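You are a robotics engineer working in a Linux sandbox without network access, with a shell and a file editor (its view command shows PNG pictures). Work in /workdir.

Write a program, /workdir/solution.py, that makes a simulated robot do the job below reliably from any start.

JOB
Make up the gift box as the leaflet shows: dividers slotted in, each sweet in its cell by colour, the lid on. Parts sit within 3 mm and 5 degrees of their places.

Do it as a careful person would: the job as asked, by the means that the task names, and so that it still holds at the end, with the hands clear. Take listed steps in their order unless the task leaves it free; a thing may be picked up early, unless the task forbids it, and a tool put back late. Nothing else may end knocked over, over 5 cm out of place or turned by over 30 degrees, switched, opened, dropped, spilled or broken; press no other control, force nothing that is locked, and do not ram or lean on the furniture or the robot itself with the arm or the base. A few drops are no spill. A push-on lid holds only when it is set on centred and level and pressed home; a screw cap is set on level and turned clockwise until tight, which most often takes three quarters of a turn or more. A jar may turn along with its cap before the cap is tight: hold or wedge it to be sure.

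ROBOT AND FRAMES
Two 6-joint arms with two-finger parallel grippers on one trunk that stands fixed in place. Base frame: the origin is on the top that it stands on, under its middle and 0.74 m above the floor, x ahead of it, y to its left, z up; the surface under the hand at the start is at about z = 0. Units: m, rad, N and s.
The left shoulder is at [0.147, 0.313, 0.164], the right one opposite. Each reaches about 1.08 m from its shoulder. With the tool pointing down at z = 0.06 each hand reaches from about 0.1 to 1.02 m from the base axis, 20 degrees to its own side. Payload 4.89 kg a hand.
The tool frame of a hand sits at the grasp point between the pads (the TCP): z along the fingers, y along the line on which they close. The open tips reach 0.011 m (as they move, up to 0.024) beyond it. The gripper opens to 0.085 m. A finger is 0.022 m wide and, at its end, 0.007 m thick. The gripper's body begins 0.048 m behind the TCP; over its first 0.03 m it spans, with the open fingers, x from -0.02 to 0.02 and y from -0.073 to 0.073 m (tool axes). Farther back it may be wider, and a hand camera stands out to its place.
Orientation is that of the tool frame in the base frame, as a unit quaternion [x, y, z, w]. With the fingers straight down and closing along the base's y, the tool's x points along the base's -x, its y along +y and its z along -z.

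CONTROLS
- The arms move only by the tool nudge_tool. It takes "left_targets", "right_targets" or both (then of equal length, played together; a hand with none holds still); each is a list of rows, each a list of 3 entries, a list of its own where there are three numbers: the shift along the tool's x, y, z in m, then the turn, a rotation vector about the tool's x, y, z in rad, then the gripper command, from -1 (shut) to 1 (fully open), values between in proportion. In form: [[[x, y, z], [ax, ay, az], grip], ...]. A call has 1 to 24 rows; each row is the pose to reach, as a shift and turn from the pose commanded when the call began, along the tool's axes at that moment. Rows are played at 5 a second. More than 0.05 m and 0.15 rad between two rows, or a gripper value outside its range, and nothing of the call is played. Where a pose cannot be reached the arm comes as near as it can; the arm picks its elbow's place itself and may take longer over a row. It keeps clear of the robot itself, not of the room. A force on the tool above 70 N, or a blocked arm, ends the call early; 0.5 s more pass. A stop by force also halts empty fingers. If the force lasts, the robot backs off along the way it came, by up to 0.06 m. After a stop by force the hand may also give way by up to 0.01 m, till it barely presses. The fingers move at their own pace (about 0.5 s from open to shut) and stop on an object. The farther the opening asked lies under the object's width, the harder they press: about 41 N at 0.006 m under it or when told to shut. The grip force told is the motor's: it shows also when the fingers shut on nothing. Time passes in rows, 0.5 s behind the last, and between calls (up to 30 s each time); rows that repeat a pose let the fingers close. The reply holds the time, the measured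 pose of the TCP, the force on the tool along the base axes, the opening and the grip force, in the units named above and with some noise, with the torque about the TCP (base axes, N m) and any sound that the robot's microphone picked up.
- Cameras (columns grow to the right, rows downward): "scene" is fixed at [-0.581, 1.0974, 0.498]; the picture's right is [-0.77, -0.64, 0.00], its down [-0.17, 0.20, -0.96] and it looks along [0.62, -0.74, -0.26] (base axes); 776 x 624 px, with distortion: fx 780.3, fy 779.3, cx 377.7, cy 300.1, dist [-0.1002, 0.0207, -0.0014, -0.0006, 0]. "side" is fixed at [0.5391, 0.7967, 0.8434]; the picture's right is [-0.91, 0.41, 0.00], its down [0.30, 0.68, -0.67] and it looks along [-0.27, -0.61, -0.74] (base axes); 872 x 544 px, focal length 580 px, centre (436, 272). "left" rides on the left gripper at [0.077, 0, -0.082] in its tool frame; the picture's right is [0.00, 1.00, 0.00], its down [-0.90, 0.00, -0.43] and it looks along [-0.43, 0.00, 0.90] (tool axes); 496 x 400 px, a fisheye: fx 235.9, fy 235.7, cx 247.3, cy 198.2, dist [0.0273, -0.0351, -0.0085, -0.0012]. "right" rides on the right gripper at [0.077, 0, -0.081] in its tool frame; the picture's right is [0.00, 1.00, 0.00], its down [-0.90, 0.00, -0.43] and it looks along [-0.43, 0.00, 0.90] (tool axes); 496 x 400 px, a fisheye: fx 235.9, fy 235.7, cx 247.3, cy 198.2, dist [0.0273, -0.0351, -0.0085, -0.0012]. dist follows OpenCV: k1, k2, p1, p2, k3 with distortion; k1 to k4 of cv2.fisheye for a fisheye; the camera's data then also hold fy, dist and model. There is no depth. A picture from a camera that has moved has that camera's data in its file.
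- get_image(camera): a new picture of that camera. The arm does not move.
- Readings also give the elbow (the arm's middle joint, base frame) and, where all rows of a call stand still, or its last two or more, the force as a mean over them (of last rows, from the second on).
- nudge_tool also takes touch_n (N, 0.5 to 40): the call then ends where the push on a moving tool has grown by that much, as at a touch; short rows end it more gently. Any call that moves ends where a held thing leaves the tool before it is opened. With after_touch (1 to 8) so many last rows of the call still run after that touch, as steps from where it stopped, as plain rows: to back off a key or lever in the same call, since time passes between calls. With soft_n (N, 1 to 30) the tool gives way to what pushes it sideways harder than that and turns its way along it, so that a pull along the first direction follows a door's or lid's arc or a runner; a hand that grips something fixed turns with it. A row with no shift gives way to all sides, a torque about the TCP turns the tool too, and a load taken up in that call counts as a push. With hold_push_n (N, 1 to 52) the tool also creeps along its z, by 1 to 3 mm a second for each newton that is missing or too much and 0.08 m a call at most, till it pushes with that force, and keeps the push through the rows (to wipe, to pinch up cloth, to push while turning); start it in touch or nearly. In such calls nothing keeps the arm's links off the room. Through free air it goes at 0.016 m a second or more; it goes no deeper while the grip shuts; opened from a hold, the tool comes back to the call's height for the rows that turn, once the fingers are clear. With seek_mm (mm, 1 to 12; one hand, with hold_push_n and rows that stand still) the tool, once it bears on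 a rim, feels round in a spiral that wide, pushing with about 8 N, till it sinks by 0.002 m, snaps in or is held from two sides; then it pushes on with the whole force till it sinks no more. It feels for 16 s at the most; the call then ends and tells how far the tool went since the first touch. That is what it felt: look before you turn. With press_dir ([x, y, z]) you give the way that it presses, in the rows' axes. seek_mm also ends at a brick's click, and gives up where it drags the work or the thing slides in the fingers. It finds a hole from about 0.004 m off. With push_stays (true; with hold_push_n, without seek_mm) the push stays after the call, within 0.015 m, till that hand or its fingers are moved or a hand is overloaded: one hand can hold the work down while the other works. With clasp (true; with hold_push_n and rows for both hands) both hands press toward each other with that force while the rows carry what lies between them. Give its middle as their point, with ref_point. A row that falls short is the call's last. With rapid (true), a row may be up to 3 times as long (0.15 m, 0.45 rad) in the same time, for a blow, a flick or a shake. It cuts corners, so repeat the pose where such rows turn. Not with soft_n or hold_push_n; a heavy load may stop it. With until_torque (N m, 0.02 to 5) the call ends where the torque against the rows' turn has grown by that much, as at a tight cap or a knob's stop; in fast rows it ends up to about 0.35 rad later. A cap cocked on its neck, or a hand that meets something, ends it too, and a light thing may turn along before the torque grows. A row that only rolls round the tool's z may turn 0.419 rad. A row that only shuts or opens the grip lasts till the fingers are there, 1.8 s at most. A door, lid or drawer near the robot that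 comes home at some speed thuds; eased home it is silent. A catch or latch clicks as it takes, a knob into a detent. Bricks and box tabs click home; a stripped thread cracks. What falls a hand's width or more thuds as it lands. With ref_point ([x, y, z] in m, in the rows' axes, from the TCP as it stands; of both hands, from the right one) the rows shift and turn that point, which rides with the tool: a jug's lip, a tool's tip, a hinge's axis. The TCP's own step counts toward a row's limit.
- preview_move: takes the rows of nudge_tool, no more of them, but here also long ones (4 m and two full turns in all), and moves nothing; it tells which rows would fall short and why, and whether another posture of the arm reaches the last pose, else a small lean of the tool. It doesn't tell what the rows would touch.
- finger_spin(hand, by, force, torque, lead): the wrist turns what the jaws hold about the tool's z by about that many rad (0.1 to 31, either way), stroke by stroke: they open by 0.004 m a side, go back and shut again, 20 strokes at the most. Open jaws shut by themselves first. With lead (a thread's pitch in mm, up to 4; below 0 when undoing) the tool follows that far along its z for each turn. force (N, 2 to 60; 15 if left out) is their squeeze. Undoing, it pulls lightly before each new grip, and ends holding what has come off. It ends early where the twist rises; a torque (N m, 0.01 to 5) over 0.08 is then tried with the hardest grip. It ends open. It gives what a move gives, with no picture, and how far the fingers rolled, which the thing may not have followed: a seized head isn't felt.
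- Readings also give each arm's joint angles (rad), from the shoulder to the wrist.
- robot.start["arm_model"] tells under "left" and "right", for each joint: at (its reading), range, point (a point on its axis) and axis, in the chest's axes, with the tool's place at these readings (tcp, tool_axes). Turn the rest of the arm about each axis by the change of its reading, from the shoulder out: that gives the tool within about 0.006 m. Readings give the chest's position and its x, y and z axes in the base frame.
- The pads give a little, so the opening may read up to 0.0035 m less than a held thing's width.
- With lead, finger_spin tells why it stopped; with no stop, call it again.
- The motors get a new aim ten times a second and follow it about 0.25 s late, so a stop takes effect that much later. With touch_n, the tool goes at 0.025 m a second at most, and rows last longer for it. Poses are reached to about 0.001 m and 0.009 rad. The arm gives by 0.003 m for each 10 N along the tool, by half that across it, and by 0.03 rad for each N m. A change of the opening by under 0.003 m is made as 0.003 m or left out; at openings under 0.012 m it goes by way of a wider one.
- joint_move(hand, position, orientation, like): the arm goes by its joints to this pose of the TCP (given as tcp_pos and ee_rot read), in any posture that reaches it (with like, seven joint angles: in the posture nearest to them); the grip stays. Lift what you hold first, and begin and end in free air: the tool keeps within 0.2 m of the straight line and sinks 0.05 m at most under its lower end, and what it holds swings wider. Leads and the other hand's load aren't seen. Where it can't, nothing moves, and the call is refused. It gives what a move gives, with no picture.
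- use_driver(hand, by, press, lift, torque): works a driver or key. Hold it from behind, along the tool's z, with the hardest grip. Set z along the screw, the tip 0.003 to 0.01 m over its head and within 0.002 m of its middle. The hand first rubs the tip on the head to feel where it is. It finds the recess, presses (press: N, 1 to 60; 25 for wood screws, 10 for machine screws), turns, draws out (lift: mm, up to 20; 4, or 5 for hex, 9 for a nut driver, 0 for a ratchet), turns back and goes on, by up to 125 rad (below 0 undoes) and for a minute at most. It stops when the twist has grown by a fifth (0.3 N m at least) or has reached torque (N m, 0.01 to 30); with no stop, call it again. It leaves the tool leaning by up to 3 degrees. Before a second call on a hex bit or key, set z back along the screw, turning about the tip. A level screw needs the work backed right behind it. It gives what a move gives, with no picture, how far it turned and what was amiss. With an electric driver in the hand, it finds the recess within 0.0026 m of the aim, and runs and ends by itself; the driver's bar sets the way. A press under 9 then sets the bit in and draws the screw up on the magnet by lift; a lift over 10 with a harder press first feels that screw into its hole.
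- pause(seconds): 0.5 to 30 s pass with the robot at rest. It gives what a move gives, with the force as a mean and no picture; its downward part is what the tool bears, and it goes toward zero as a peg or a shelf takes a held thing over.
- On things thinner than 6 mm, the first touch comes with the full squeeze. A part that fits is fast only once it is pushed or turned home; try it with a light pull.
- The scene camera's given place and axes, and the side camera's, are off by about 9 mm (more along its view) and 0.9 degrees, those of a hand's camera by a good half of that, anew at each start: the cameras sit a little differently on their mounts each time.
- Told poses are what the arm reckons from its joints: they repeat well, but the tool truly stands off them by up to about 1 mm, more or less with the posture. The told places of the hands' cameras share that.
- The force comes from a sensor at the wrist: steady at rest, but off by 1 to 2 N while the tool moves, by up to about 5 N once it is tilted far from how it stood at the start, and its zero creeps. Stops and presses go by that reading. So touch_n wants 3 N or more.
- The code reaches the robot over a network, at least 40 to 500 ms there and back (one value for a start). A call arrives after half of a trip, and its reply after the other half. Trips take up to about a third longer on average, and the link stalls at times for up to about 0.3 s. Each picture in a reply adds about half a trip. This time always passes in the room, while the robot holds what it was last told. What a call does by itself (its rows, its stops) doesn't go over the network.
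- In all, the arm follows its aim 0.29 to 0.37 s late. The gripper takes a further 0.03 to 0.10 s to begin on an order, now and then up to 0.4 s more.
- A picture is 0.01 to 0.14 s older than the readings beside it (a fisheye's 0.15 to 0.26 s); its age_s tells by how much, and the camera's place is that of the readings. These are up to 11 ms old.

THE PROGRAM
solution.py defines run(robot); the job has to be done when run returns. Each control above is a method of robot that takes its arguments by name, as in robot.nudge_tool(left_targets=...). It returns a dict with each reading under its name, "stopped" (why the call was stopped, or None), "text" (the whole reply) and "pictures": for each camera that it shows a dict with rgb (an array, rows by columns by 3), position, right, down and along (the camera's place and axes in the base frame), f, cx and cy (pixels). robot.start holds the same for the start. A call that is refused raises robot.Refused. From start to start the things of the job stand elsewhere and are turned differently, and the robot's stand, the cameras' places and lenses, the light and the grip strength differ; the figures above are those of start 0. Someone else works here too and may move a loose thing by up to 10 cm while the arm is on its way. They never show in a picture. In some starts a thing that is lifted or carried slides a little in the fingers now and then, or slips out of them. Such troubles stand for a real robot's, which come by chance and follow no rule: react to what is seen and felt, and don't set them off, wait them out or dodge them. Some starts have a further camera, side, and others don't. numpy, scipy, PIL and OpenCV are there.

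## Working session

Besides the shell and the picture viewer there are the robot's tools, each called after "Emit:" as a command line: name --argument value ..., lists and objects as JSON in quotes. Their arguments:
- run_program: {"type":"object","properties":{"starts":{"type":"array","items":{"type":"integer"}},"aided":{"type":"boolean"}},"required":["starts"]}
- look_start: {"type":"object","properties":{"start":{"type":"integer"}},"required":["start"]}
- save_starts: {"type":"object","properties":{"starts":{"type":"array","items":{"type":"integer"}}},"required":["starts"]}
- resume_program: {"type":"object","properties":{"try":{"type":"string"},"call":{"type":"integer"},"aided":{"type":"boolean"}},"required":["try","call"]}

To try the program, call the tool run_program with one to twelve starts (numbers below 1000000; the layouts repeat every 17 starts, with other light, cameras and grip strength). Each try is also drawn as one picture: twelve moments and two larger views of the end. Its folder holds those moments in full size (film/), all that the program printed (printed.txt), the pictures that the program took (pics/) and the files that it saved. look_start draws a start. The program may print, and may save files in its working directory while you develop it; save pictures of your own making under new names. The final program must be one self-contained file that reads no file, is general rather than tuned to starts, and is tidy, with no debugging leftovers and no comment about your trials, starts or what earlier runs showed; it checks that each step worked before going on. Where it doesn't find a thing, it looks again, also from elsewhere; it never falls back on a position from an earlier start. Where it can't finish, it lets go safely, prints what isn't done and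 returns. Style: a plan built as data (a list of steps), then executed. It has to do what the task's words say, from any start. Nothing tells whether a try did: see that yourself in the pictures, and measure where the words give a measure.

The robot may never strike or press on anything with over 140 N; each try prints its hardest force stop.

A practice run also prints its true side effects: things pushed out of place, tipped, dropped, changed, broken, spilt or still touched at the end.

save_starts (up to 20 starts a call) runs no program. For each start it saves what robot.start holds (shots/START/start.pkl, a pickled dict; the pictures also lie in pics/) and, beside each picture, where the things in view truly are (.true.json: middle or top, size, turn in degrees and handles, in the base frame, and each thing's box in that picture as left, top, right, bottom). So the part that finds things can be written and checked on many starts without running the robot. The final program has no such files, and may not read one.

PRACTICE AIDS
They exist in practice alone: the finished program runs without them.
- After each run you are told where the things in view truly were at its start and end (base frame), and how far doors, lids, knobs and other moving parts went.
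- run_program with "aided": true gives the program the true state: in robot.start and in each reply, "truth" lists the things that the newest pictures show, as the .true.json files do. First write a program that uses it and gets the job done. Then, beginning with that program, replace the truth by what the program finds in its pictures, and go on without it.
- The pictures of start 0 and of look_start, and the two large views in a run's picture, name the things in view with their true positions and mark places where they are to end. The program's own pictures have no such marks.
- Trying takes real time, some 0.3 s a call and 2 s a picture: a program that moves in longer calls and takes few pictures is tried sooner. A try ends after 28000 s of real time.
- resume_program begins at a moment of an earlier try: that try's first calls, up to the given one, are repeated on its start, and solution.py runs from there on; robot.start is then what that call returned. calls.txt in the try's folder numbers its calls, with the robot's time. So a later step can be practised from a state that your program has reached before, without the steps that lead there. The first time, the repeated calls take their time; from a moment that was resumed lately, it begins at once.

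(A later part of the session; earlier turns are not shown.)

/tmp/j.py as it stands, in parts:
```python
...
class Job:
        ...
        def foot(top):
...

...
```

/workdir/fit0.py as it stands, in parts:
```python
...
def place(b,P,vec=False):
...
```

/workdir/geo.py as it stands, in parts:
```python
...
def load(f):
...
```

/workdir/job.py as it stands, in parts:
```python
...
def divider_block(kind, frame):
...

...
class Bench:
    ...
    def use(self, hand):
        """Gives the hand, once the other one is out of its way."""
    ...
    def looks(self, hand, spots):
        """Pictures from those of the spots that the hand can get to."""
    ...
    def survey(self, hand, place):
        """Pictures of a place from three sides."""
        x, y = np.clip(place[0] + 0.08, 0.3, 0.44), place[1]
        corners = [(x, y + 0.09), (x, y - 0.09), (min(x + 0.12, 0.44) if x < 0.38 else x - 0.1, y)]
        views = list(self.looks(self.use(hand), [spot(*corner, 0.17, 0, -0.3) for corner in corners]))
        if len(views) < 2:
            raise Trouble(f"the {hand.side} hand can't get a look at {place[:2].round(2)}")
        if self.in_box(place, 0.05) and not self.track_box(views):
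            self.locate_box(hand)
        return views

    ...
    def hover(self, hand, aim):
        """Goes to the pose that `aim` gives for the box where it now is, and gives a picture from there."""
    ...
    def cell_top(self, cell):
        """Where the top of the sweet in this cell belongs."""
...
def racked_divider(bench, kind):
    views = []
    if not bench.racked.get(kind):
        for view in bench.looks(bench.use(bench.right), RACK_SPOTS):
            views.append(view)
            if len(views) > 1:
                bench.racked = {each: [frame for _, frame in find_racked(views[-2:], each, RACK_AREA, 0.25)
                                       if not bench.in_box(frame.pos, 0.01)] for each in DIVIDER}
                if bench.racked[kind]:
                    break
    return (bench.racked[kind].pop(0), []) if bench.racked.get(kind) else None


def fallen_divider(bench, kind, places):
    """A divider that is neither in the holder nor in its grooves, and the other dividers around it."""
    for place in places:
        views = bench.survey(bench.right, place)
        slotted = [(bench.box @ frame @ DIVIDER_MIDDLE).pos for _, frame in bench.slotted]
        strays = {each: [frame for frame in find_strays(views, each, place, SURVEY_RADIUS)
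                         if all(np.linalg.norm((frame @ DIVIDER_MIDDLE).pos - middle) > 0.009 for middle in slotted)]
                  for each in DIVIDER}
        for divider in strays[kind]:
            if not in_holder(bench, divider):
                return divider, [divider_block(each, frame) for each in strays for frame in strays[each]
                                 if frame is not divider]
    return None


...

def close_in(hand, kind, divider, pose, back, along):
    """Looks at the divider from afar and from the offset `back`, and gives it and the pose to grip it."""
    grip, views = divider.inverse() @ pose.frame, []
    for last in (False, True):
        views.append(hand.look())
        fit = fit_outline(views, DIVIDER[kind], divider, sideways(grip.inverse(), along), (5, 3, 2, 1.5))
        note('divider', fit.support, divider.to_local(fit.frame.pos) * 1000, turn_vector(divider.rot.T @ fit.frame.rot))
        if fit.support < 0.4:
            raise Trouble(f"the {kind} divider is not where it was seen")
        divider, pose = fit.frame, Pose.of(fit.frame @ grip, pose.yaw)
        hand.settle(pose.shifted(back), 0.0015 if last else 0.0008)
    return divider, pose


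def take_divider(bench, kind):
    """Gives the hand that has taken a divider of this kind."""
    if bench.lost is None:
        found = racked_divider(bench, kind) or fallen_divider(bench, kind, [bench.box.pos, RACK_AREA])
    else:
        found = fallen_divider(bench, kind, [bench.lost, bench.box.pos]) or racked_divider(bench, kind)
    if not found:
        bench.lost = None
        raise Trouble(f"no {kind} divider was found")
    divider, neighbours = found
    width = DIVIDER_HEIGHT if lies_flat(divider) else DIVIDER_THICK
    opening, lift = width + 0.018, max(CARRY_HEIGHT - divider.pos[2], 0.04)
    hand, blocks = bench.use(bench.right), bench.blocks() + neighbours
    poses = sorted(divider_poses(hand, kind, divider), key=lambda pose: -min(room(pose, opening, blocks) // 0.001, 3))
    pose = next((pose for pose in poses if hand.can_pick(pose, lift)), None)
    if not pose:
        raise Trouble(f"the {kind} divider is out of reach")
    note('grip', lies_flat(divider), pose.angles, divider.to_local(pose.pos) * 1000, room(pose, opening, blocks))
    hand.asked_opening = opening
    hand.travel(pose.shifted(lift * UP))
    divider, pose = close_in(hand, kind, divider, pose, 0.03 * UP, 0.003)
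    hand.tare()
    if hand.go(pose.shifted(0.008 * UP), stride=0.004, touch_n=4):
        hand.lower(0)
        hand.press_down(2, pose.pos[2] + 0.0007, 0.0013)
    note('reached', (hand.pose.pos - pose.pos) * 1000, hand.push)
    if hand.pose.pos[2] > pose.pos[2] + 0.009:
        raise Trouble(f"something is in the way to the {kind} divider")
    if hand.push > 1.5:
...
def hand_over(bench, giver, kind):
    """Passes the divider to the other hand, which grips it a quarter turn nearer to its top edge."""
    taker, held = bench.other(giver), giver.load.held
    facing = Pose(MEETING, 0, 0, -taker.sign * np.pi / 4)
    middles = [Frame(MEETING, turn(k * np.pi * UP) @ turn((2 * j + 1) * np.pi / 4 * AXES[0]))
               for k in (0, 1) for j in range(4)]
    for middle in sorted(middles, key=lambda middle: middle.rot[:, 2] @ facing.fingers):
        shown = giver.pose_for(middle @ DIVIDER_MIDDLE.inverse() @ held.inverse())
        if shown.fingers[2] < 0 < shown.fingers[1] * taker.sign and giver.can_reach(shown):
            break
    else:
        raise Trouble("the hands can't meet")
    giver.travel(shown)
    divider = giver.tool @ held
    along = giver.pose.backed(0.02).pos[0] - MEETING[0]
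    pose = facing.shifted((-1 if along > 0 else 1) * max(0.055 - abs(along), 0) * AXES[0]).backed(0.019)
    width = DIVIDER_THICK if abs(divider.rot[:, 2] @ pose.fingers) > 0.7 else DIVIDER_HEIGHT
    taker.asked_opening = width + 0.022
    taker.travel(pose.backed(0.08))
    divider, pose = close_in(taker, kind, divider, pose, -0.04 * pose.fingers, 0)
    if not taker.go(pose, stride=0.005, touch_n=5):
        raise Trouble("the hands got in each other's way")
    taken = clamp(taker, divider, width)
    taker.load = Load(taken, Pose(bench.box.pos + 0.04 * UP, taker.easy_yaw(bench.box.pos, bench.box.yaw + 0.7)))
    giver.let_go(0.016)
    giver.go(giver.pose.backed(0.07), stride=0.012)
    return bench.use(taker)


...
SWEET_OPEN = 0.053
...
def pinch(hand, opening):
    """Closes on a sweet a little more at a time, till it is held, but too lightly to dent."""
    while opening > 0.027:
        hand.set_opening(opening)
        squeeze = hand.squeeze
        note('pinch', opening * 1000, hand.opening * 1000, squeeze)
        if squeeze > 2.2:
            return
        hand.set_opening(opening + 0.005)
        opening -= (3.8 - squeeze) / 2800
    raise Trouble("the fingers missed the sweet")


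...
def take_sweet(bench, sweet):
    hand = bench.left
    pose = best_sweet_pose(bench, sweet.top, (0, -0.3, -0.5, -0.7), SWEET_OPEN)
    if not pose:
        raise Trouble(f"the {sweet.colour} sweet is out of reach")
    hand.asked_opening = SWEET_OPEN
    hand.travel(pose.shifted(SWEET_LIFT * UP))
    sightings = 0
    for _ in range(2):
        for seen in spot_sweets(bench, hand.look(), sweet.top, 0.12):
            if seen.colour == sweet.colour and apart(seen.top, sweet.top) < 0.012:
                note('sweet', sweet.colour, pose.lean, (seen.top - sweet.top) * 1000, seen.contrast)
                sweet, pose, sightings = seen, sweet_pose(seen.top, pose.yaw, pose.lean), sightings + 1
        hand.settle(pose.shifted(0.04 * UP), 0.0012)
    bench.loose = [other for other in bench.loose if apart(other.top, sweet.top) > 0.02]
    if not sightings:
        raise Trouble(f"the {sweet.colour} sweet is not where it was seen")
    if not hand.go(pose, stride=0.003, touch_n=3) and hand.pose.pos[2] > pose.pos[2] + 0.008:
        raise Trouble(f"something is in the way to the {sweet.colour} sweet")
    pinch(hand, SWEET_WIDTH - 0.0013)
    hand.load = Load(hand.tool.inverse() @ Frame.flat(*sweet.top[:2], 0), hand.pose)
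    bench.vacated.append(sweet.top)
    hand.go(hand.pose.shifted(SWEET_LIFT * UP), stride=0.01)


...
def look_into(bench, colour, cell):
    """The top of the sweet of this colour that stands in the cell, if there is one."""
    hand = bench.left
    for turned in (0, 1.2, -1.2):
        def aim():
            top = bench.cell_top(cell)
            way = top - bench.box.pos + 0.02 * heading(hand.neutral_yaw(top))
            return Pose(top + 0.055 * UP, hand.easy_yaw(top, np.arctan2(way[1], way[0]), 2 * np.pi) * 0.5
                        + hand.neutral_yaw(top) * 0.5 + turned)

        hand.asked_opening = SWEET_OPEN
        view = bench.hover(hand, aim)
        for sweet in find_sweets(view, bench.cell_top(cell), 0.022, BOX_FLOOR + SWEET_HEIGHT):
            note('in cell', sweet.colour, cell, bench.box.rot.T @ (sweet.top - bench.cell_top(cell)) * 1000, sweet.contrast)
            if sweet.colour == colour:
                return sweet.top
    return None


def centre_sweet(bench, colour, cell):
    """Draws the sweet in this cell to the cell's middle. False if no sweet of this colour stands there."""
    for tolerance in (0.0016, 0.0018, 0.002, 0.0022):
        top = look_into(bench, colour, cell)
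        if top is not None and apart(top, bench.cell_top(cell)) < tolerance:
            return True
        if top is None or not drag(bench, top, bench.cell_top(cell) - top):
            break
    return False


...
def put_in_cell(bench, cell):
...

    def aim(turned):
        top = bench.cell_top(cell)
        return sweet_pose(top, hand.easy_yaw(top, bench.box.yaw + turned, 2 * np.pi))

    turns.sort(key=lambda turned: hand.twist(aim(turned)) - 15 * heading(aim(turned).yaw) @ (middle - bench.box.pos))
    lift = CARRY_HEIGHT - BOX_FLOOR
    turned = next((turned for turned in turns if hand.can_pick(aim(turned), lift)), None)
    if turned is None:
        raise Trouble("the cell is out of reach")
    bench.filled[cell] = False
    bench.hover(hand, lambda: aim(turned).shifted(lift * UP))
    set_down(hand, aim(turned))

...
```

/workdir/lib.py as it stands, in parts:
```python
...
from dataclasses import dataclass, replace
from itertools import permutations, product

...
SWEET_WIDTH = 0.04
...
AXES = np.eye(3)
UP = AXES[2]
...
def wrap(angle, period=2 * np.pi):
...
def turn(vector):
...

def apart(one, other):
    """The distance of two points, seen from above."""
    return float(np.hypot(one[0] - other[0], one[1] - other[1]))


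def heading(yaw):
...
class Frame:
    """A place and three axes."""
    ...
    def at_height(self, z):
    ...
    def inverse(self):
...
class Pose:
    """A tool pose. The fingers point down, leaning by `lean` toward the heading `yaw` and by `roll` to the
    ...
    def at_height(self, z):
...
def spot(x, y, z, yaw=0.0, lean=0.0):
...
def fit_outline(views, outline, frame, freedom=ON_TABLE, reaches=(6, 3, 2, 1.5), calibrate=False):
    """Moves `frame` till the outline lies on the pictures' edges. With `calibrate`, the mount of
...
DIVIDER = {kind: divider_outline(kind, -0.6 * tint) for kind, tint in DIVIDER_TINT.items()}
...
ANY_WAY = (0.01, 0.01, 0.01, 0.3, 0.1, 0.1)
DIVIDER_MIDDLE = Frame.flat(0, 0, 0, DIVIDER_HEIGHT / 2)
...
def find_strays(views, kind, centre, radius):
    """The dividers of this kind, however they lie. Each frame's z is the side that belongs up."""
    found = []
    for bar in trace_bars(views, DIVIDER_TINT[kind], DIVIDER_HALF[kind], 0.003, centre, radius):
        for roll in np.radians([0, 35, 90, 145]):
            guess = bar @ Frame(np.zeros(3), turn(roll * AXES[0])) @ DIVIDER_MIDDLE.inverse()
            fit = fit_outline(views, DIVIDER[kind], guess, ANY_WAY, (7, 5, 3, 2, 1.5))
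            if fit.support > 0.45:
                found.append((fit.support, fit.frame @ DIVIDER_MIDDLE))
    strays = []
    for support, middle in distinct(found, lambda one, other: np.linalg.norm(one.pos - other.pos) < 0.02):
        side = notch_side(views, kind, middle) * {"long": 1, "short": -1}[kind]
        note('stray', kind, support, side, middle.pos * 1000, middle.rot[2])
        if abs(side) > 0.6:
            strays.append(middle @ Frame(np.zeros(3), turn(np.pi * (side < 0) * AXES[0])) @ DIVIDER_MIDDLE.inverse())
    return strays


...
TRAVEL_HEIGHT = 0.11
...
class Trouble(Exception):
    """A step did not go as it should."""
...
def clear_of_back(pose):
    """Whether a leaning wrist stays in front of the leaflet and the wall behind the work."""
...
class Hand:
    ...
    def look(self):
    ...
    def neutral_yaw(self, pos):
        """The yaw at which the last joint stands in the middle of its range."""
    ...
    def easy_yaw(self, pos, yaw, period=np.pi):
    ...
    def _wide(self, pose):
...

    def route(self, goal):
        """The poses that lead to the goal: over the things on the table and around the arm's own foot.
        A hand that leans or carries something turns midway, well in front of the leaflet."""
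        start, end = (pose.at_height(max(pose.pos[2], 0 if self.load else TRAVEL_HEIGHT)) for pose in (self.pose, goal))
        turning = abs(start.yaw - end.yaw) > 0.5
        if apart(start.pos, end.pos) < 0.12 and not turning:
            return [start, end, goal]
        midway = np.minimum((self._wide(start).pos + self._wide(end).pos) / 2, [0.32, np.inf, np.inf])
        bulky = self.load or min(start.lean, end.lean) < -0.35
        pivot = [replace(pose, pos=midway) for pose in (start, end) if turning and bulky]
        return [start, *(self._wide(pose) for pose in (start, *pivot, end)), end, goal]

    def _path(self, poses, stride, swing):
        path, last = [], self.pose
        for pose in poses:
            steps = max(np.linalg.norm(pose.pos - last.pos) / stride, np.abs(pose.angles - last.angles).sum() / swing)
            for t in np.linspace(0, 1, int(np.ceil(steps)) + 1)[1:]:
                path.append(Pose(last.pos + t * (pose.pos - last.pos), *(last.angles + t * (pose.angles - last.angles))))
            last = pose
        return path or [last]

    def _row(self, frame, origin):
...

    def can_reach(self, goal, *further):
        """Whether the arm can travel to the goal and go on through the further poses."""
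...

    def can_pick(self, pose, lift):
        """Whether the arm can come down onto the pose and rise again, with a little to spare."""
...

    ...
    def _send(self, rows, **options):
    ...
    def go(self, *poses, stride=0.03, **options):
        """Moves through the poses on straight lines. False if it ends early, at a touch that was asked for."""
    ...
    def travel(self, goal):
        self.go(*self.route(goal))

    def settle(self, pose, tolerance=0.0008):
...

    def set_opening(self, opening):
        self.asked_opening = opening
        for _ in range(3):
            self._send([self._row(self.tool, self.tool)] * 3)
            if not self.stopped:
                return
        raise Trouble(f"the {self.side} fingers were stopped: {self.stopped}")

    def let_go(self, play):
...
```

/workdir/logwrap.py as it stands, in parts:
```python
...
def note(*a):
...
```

Emit:
resume_program --try "018_start16" --call 548

```text
start 16: the program ran to its end; ended at 3294 s after 1621 calls; force stops 0; side effects: none; picture: runs/020_start16/film.png
truly, at the start (base frame, m): wooden gift box middle [0.289, -0.004, 0.023], turned -169.0 degrees; long divider middle [0.193, -0.279, 0.02], turned -73.0 degrees; short divider middle [0.258, -0.26, 0.02], turned -73.0 degrees; long divider middle [0.225, -0.269, 0.02], turned -73.0 degrees; short divider middle [0.291, -0.25, 0.02], turned -73.0 degrees; pink mochi sweet middle [0.416, 0.32, 0.02], turned -97.0 degrees; green mochi sweet middle [0.351, 0.402, 0.02], turned -60.0 degrees; purple mochi sweet middle [0.26, 0.263, 0.02], turned -23.0 degrees; white mochi sweet middle [0.342, 0.328, 0.02], turned 14.0 degrees; yellow mochi sweet middle [0.277, 0.41, 0.02], turned 51.0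 degrees; white mochi sweet middle [0.407, 0.246, 0.02], turned 88.0 degrees; purple mochi sweet middle [0.334, 0.255, 0.02], turned 125.0 degrees; green mochi sweet middle [0.269, 0.337, 0.02], turned 162.0 degrees; pink mochi sweet middle [0.424, 0.393, 0.02], turned -161.0 degrees; clear lid middle [0.539, -0.372, 0.016], turned 109.0 degrees; gift box leaflet middle [0.614, 0.092, 0.133], turned -91.0 degrees
truly, at the end (base frame, m): wooden gift box middle [0.289, -0.004, 0.023], turned -169.0 degrees; long divider middle [0.283, 0.026, 0.018], turned -168.0 degrees; short divider middle [0.324, 0.002, 0.018], turned 101.0 degrees; long divider middle [0.296, -0.035, 0.018], turned -169.0 degrees; short divider middle [0.255, -0.011, 0.018], turned 101.0 degrees; pink mochi sweet middle [0.207, 0.042, 0.022], turned 140.0 degrees; green mochi sweet middle [0.277, 0.057, 0.022], turned -123.0 degrees; purple mochi sweet middle [0.26, 0.263, 0.02], turned -23.0 degrees; white mochi sweet middle [0.343, 0.33, 0.02], turned 23.0 degrees; yellow mochi sweet middle [0.289, -0.004, 0.022], turned -6.0 degrees; white mochi sweet middle [0.221, -0.018, 0.022], turned -22.0 degrees; purple mochi sweet middle [0.345, 0.07, 0.022], turned 92.0 degrees; green mochi sweet middle [0.269, 0.337, 0.02], turned 162.0 degrees; pink mochi sweet middle [0.424, 0.393, 0.02], turned -161.0 degrees; clear lid middle [0.539, -0.372, 0.016], turned 109.0 degrees; sweets tray middle [0.342, 0.328, 0.006], turned -97.0 degrees
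```

```bash
cd /workdir; python3 - <<'E'
import pickle,numpy as np
A=np.array(pickle.load(open('runs/020_start16/out.pkl','rb')),float)
np.set_printoptions(precision=1,suppress=True,linewidth=220)
print(A[::40,8]*1000)
for m in range(6):
  for a in (0.0387,0.038):
    B=A[(A[:,0]==m)&(A[:,1]==a)]
    print(m,a,'stops',int(B[:,5].sum()),'w',np.unique(B[:,6])*1000,'\n    ',np.sort(B[:,7]), 'first', np.sort(B[:,4])[[0,-2,-1]])
E
```

```text
[31.2 31.5 31.3 31.  31.2 30.7 30.6 31.6 31.6]
0 0.0387 stops 0 w [38.5 38.7 39.2 39.6] 
     [0.  0.  0.  0.  0.  0.  0.1 0.1 0.1 0.1 0.1 0.1 0.2 0.3 0.3 0.5 0.6 0.7 0.8 1.  1.  1.4 1.4 1.4 1.5 1.6 1.6 1.7 1.8 1.8] first [0.  1.8 2.1]
0 0.038 stops 3 w [38.5 38.7 39.2 39.6] 
     [0.3 0.6 0.7 0.8 0.8 1.  1.1 1.1 1.3 1.3 1.4 1.6 1.6 1.7 1.8 1.9 2.  2.1 2.4 2.5 2.5 3.  3.3 3.3 3.4 3.7 3.8 4.1 4.3 4.5] first [0.4 4.5 4.6]
1 0.0387 stops 0 w [38.7 39.2 39.6] 
     [0.  0.  0.  0.  0.  0.  0.  0.  0.  0.  0.  0.  0.1 0.1 0.1 0.1 0.1 0.1 0.2 0.3 0.4 0.7 0.7 0.8 0.9 1.2 1.2 1.4 1.4 1.6] first [0.  1.3 1.4]
1 0.038 stops 1 w [38.5 38.7 39.2 39.6 40. ] 
     [0.  0.3 0.5 0.9 1.  1.1 1.1 1.3 1.4 1.5 1.5 1.5 1.9 2.  2.2 2.3 2.4 2.4 2.8 2.9 2.9 3.2 3.3 3.6 3.8 4.1 4.3 4.3 4.4 4.6] first [0.  4.2 4.5]
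2 0.0387 stops 0 w [38.5 38.7 39.2 39.6] 
     [0.  0.  0.  0.  0.  0.  0.  0.  0.1 0.1 0.1 0.1 0.1 0.1 0.1 0.1 0.2 0.3 0.3 0.4 0.4 0.4 0.4 0.4 0.4 0.5 0.8 0.9 1.1 1.1] first [0.  1.2 1.3]
2 0.038 stops 3 w [38.5 38.7 39.2 39.6 40. ] 
     [0.2 0.3 0.8 1.2 1.4 1.4 1.4 1.4 1.6 1.6 1.7 1.8 2.1 2.2 2.2 2.2 2.5 3.1 3.1 3.3 3.4 3.4 3.6 3.7 4.1 4.1 4.2 4.3 4.4 4.5] first [0.2 4.6 4.7]
3 0.0387 stops 0 w [38.5 38.7 39.2 39.6] 
     [0.  0.  0.  0.  0.  0.  0.  0.  0.  0.1 0.1 0.1 0.2 0.2 0.2 0.3 0.3 0.3 0.4 0.4 0.4 0.6 0.6 0.7 0.8 1.  1.3 2.5 2.7 3.3] first [0.  2.8 3. ]
3 0.038 stops 0 w [38.5 38.7 39.2 39.6 40. ] 
     [0.  0.5 0.5 0.6 0.8 0.8 1.1 1.4 1.6 1.7 1.8 2.  2.2 2.3 2.3 2.5 2.8 2.8 2.9 3.2 3.3 3.3 3.5 3.5 3.7 3.9 3.9 4.2 4.3 4.7] first [0.1 4.8 4.8]
4 0.0387 stops 0 w [38.5 38.7 39.2 39.6 40. ] 
     [0.  0.  0.  0.  0.  0.  0.  0.1 0.1 0.1 0.1 0.2 0.2 0.2 0.2 0.4 0.4 0.4 0.6 0.7 0.8 0.8 0.9 0.9 1.1 1.4 1.5 1.6 2.6 3.4] first [0.  2.2 3.2]
4 0.038 stops 1 w [38.5 38.7 39.2 39.6 40. ] 
     [0.  0.2 0.2 0.2 0.5 0.6 0.7 0.8 0.9 1.2 1.3 1.3 1.6 1.6 1.6 2.1 2.4 2.6 3.  3.  3.3 3.4 3.6 3.7 3.7 4.  4.  4.1 4.5 5.1] first [0.  4.5 4.9]
5 0.0387 stops 0 w [38.7 39.2 39.6] 
     [0.  0.  0.  0.  0.  0.  0.  0.  0.  0.  0.1 0.1 0.1 0.1 0.3 0.3 0.4 0.4 0.5 0.5 0.8 0.8 0.8 1.1 1.3 1.4 1.8 2.4 2.6 2.7] first [0.  2.7 3.7]
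5 0.038 stops 0 w [38.5 38.7 39.2 39.6] 
     [0.1 0.2 0.3 0.4 0.4 0.7 1.1 1.2 1.2 1.5 1.6 1.8 1.9 1.9 2.  2.  2.2 2.2 2.3 2.3 2.4 2.4 2.6 2.9 3.7 3.8 3.9 3.9 4.3 4.5] first [ 0.   4.4 37.1]
```

```bash
cd /workdir && python3 - <<'E'
import re
def sub(fn,a,b):
    s=open(fn).read(); assert s.count(a)==1,(fn,a,s.count(a)); open(fn,'w').write(s.replace(a,b))
s=open('src/m_hand.py').read()
a=s.index('    def route(self, goal):'); b=s.index('    def _path(self')
s=s[:a]+'''    def routes(self, goal):
        """Ways to the goal, as lists of poses: over the things on the table and around the arm's own foot.
        An empty hand straightens up to turn, and one that carries something turns well in front of the leaflet."""
        start, end = (pose.at_height(max(pose.pos[2], 0 if self.load else TRAVEL_HEIGHT)) for pose in (self.pose, goal))
        turning = abs(start.yaw - end.yaw) > 0.5
        if apart(start.pos, end.pos) < 0.12 and not turning:
            return [[start, end, goal]]
        first, last = self._wide(start), self._wide(end)
        if self.load and turning:
            x, y, z = (first.pos + last.pos) / 2
            pivots = [(min(x, 0.32), y, z), (0.32, 0, z), (0.32, -0.12 * self.sign, z)]
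            middles = [[self._wide(replace(pose, pos=np.array(pivot))) for pose in (first, last)] for pivot in pivots]
        else:
            middles = [[replace(pose, lean=max(pose.lean, -0.3)) for pose in (first, last) if turning]]
        return [[start, first, *middle, last, end, goal] for middle in middles]

'''+s[b:]
a=s.index('    def can_reach(self'); b=s.index('    def can_pick(self')
s=s[:a]+'''    def _passable(self, poses):
        rows, last = [], np.zeros(3)
        for pose in self._path(poses, 0.4, 0.8):
            shift, turned, grip = self._row(pose.frame, self.tool)
            last = continued(np.array(turned), last)
            rows.append([shift, last.tolist(), grip])
        try:
            return "fall short" not in self.robot.preview_move(**{self.side + "_targets": rows})["text"]
        except self.robot.Refused:
            return False

    def can_reach(self, goal, *further):
        """Whether the arm can travel to the goal and go on through the further poses."""
        return (all(clear_of_back(pose) for pose in (goal, *further))
                and any(self._passable([*route, *further]) for route in self.routes(goal)))

'''+s[b:]
open('src/m_hand.py','w').write(s)
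sub('src/m_hand.py','''        self.go(*self.route(goal))
''','''        *others, last = self.routes(goal)
        self.go(*next(filter(self._passable, others), last))
''')
sub('src/m_hand.py','''    def set_opening(self, opening):
        self.asked_opening = opening
        for _ in range(3):
            self._send([self._row(self.tool, self.tool)] * 3)
            if not self.stopped:
                return
        raise Trouble(f"the {self.side} fingers were stopped: {self.stopped}")
''','''    def move_fingers(self, opening):
        """False if they were stopped on their way."""
        self.asked_opening = opening
        self._send([self._row(self.tool, self.tool)] * 3)
        return not self.stopped

    def set_opening(self, opening):
        if not any(self.move_fingers(opening) for _ in range(3)):
            raise Trouble(f"the {self.side} fingers were stopped: {self.stopped}")
''')
sub('src/a_head.py','''def apart(one''','''def continued(vector, last):
    """The rotation vector of the same turn that lies nearest to the last one."""
    other = vector * (1 - 2 * np.pi / max(np.linalg.norm(vector), 1e-9))
    return min((vector, other), key=lambda each: np.linalg.norm(each - last))


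def apart(one''')
sub('job.py','''        corners = [(x, y + 0.09), (x, y - 0.09), (min(x + 0.12, 0.44) if x < 0.38 else x - 0.1, y)]
        views = list(self.looks(self.use(hand), [spot(*corner, 0.17, 0, -0.3) for corner in corners]))
''','''        spots = [spot(x, y + aside, 0.17, 0, -0.3 if place[0] > 0.16 else -0.5) for aside in (0.09, -0.09)]
        if place[0] < 0.24:
            spots.append(spot(0.39, y, 0.17, 0, -0.6))
        else:
            spots.append(spot(0.44 if x < 0.38 else x - 0.1, y, 0.17, 0, -0.3))
        views = list(self.looks(self.use(hand), spots))
''')
sub('job.py','''    return (bench.racked[kind].pop(0), []) if bench.racked.get(kind) else None''','''    return (bench.racked[kind].pop(0), [], []) if bench.racked.get(kind) else None''')
sub('job.py','''    """A divider that is neither in the holder nor in its grooves, and the other dividers around it."""''','''    """A divider that is neither in the holder nor in its grooves, the others around it, and pictures of it."""''')
sub('job.py','''                return divider, [divider_block(each, frame) for each in strays for frame in strays[each]
                                 if frame is not divider]
''','''                others = [divider_block(each, frame) for each in strays for frame in strays[each] if frame is not divider]
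                return divider, others, views
''')
sub('job.py','''def close_in(hand, kind, divider, pose, back, along):
    """Looks at the divider from afar and from the offset `back`, and gives it and the pose to grip it."""
    grip, views = divider.inverse() @ pose.frame, []
    for last in (False, True):
        views.append(hand.look())
''','''def close_in(hand, kind, divider, pose, back, along=0.0, surveyed=()):
    """Looks at the divider from afar and from the offset `back`, and gives it and the pose to grip it.
    With pictures from other sides, its height and its tilt are measured anew too."""
    grip, views = divider.inverse() @ pose.frame, []
    for last in (False, True):
        views.append(hand.look())
        if surveyed:
            divider = fit_outline([*surveyed, *views], DIVIDER[kind], divider, ANY_WAY, (5, 3, 2, 1.5)).frame
''')
sub('job.py','    divider, neighbours = found\n','    divider, neighbours, surveyed = found\n')
sub('job.py','0.03 * UP, 0.003)','0.03 * UP, 0.003, surveyed)')
sub('job.py','-0.04 * pose.fingers, 0)','-0.04 * pose.fingers)')
sub('job.py','''    while opening > 0.027:
        hand.set_opening(opening)
        squeeze = hand.squeeze
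        note('pinch', opening * 1000, hand.opening * 1000, squeeze)
        if squeeze > 2.2:
            return
        hand.set_opening(opening + 0.005)
        opening -= (3.8 - squeeze) / 2800
''','''    for _ in range(14):
        closed, squeeze = hand.move_fingers(opening), hand.squeeze
        note('pinch', opening * 1000, hand.opening * 1000, squeeze, closed)
        if closed and 1.8 < squeeze < 6.5:
            return
        hand.set_opening(opening + 0.005)
        opening -= max(3.3 - squeeze, -0.6) / 3000
''')
sub('job.py','pinch(hand, SWEET_WIDTH - 0.0013)','pinch(hand, SWEET_WIDTH - 0.0017)')
sub('job.py','for tolerance in (0.0016, 0.0018, 0.002, 0.0022):','for tolerance in (0.0014, 0.0016, 0.0018, 0.002, 0.0022):')
sub('job.py','''    for turned in (0, 1.2, -1.2):
        def aim():
            top = bench.cell_top(cell)
            way = top - bench.box.pos + 0.02 * heading(hand.neutral_yaw(top))
            return Pose(top + 0.055 * UP, hand.easy_yaw(top, np.arctan2(way[1], way[0]), 2 * np.pi) * 0.5
                        + hand.neutral_yaw(top) * 0.5 + turned)

        hand.asked_opening = SWEET_OPEN
        view = bench.hover(hand, aim)
''','''
    def aim(turned):
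        """The camera stands toward the box's middle, as far as the wrist allows with ease."""
        top = bench.cell_top(cell)
        neutral = hand.neutral_yaw(top)
        x, y, _ = top - bench.box.pos + 0.02 * heading(neutral)
        return Pose(top + 0.055 * UP, neutral + wrap(np.arctan2(y, x) - neutral) / 2 + turned)

    for turned in (0, 1.2, -1.2):
        hand.asked_opening = SWEET_OPEN
        view = bench.hover(hand, partial(aim, turned))
''')
sub('src/a_head.py','from itertools','from functools import partial\nfrom itertools')
sub('src/c_stray.py','''            strays.append(middle @ Frame(np.zeros(3), turn(np.pi * (side < 0) * AXES[0])) @ DIVIDER_MIDDLE.inverse())
    return strays
''','''            upright = middle @ Frame(np.zeros(3), turn(np.pi * (side < 0) * AXES[0]))
            strays.append((support + 0.2 * min(abs(side), 2.5), upright @ DIVIDER_MIDDLE.inverse()))
    return [frame for _, frame in sorted(strays, key=lambda pair: -pair[0])]
''')
E
cat > inject.py <<'E'

# ---- fault injection (development only): the fingers open by themselves during a carry ----
import zlib as _z
_RND = None
_send0 = Hand._send
_step = {'name': '', 'left': 0, 'count': None, 'load': None}
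_carry0 = carry_out
def carry_out(bench, name, action, arguments):
    global _RND
    if _RND is None: _RND = np.random.default_rng(_z.crc32(bench.left.robot.start['pictures']['left']['rgb'].tobytes()) + SEED)
    p = [v for k, v in FAULTS.items() if k in name and not name.startswith('check')]
    _step.update(name=name, left=int(bool(p) and _RND.random() < p[0]), count=None, load=None)
    return _carry0(bench, name, action, arguments)
def _send1(self, rows, **options):
    if self.load and _step['left'] and not options:
        if _step['count'] is None: _step['count'] = int(_RND.integers(*ROWS))
        shifts = np.diff([[0] * 6] + [r[0] + list(np.array(r[1]) * 0.25) for r in rows], axis=0)
        for k, s in enumerate(shifts):
            if np.linalg.norm(s) > 0.006:
                _step['count'] -= 1
                if _step['count'] <= 0:
                    _step['left'] = 0
                    wide = min(1, 2 * (self.opening + 0.005) / 0.085 - 1)
                    tail = [rows[min(k + j, len(rows) - 1)] for j in range(3)]
                    _send0(self, rows[:k] + [[r[0], r[1], wide] for r in tail] + [[*tail[-1][:2], wide]] * 2)
                    _send0(self, [[[0, 0, 0], [0, 0, 0], rows[0][2]]] * 3)
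                    note('INJECT', self.tool.pos * 1000, self.gripping); print('INJECT', _step['name'], self.tool.pos.round(3))
                    return
    _send0(self, rows, **options)
Hand._send = _send1
E
cat > mk.sh <<'E'
#!/bin/bash
# mk.sh 'python lines' : job + config + injection + logging
cd /workdir; cat src/[a-m]_*.py > lib.py; (cat lib.py job.py; echo; echo "$1"; cat inject.py logwrap.py) > solution.py; python3 -m py_compile solution.py
E
chmod +x mk.sh; ./mk.sh 'SEED=0; FAULTS={"divider":0.8}; ROWS=(2,30); PLAN=PLAN[:7]+PLAN[-1:]' && echo ok
```

```text
ok
```

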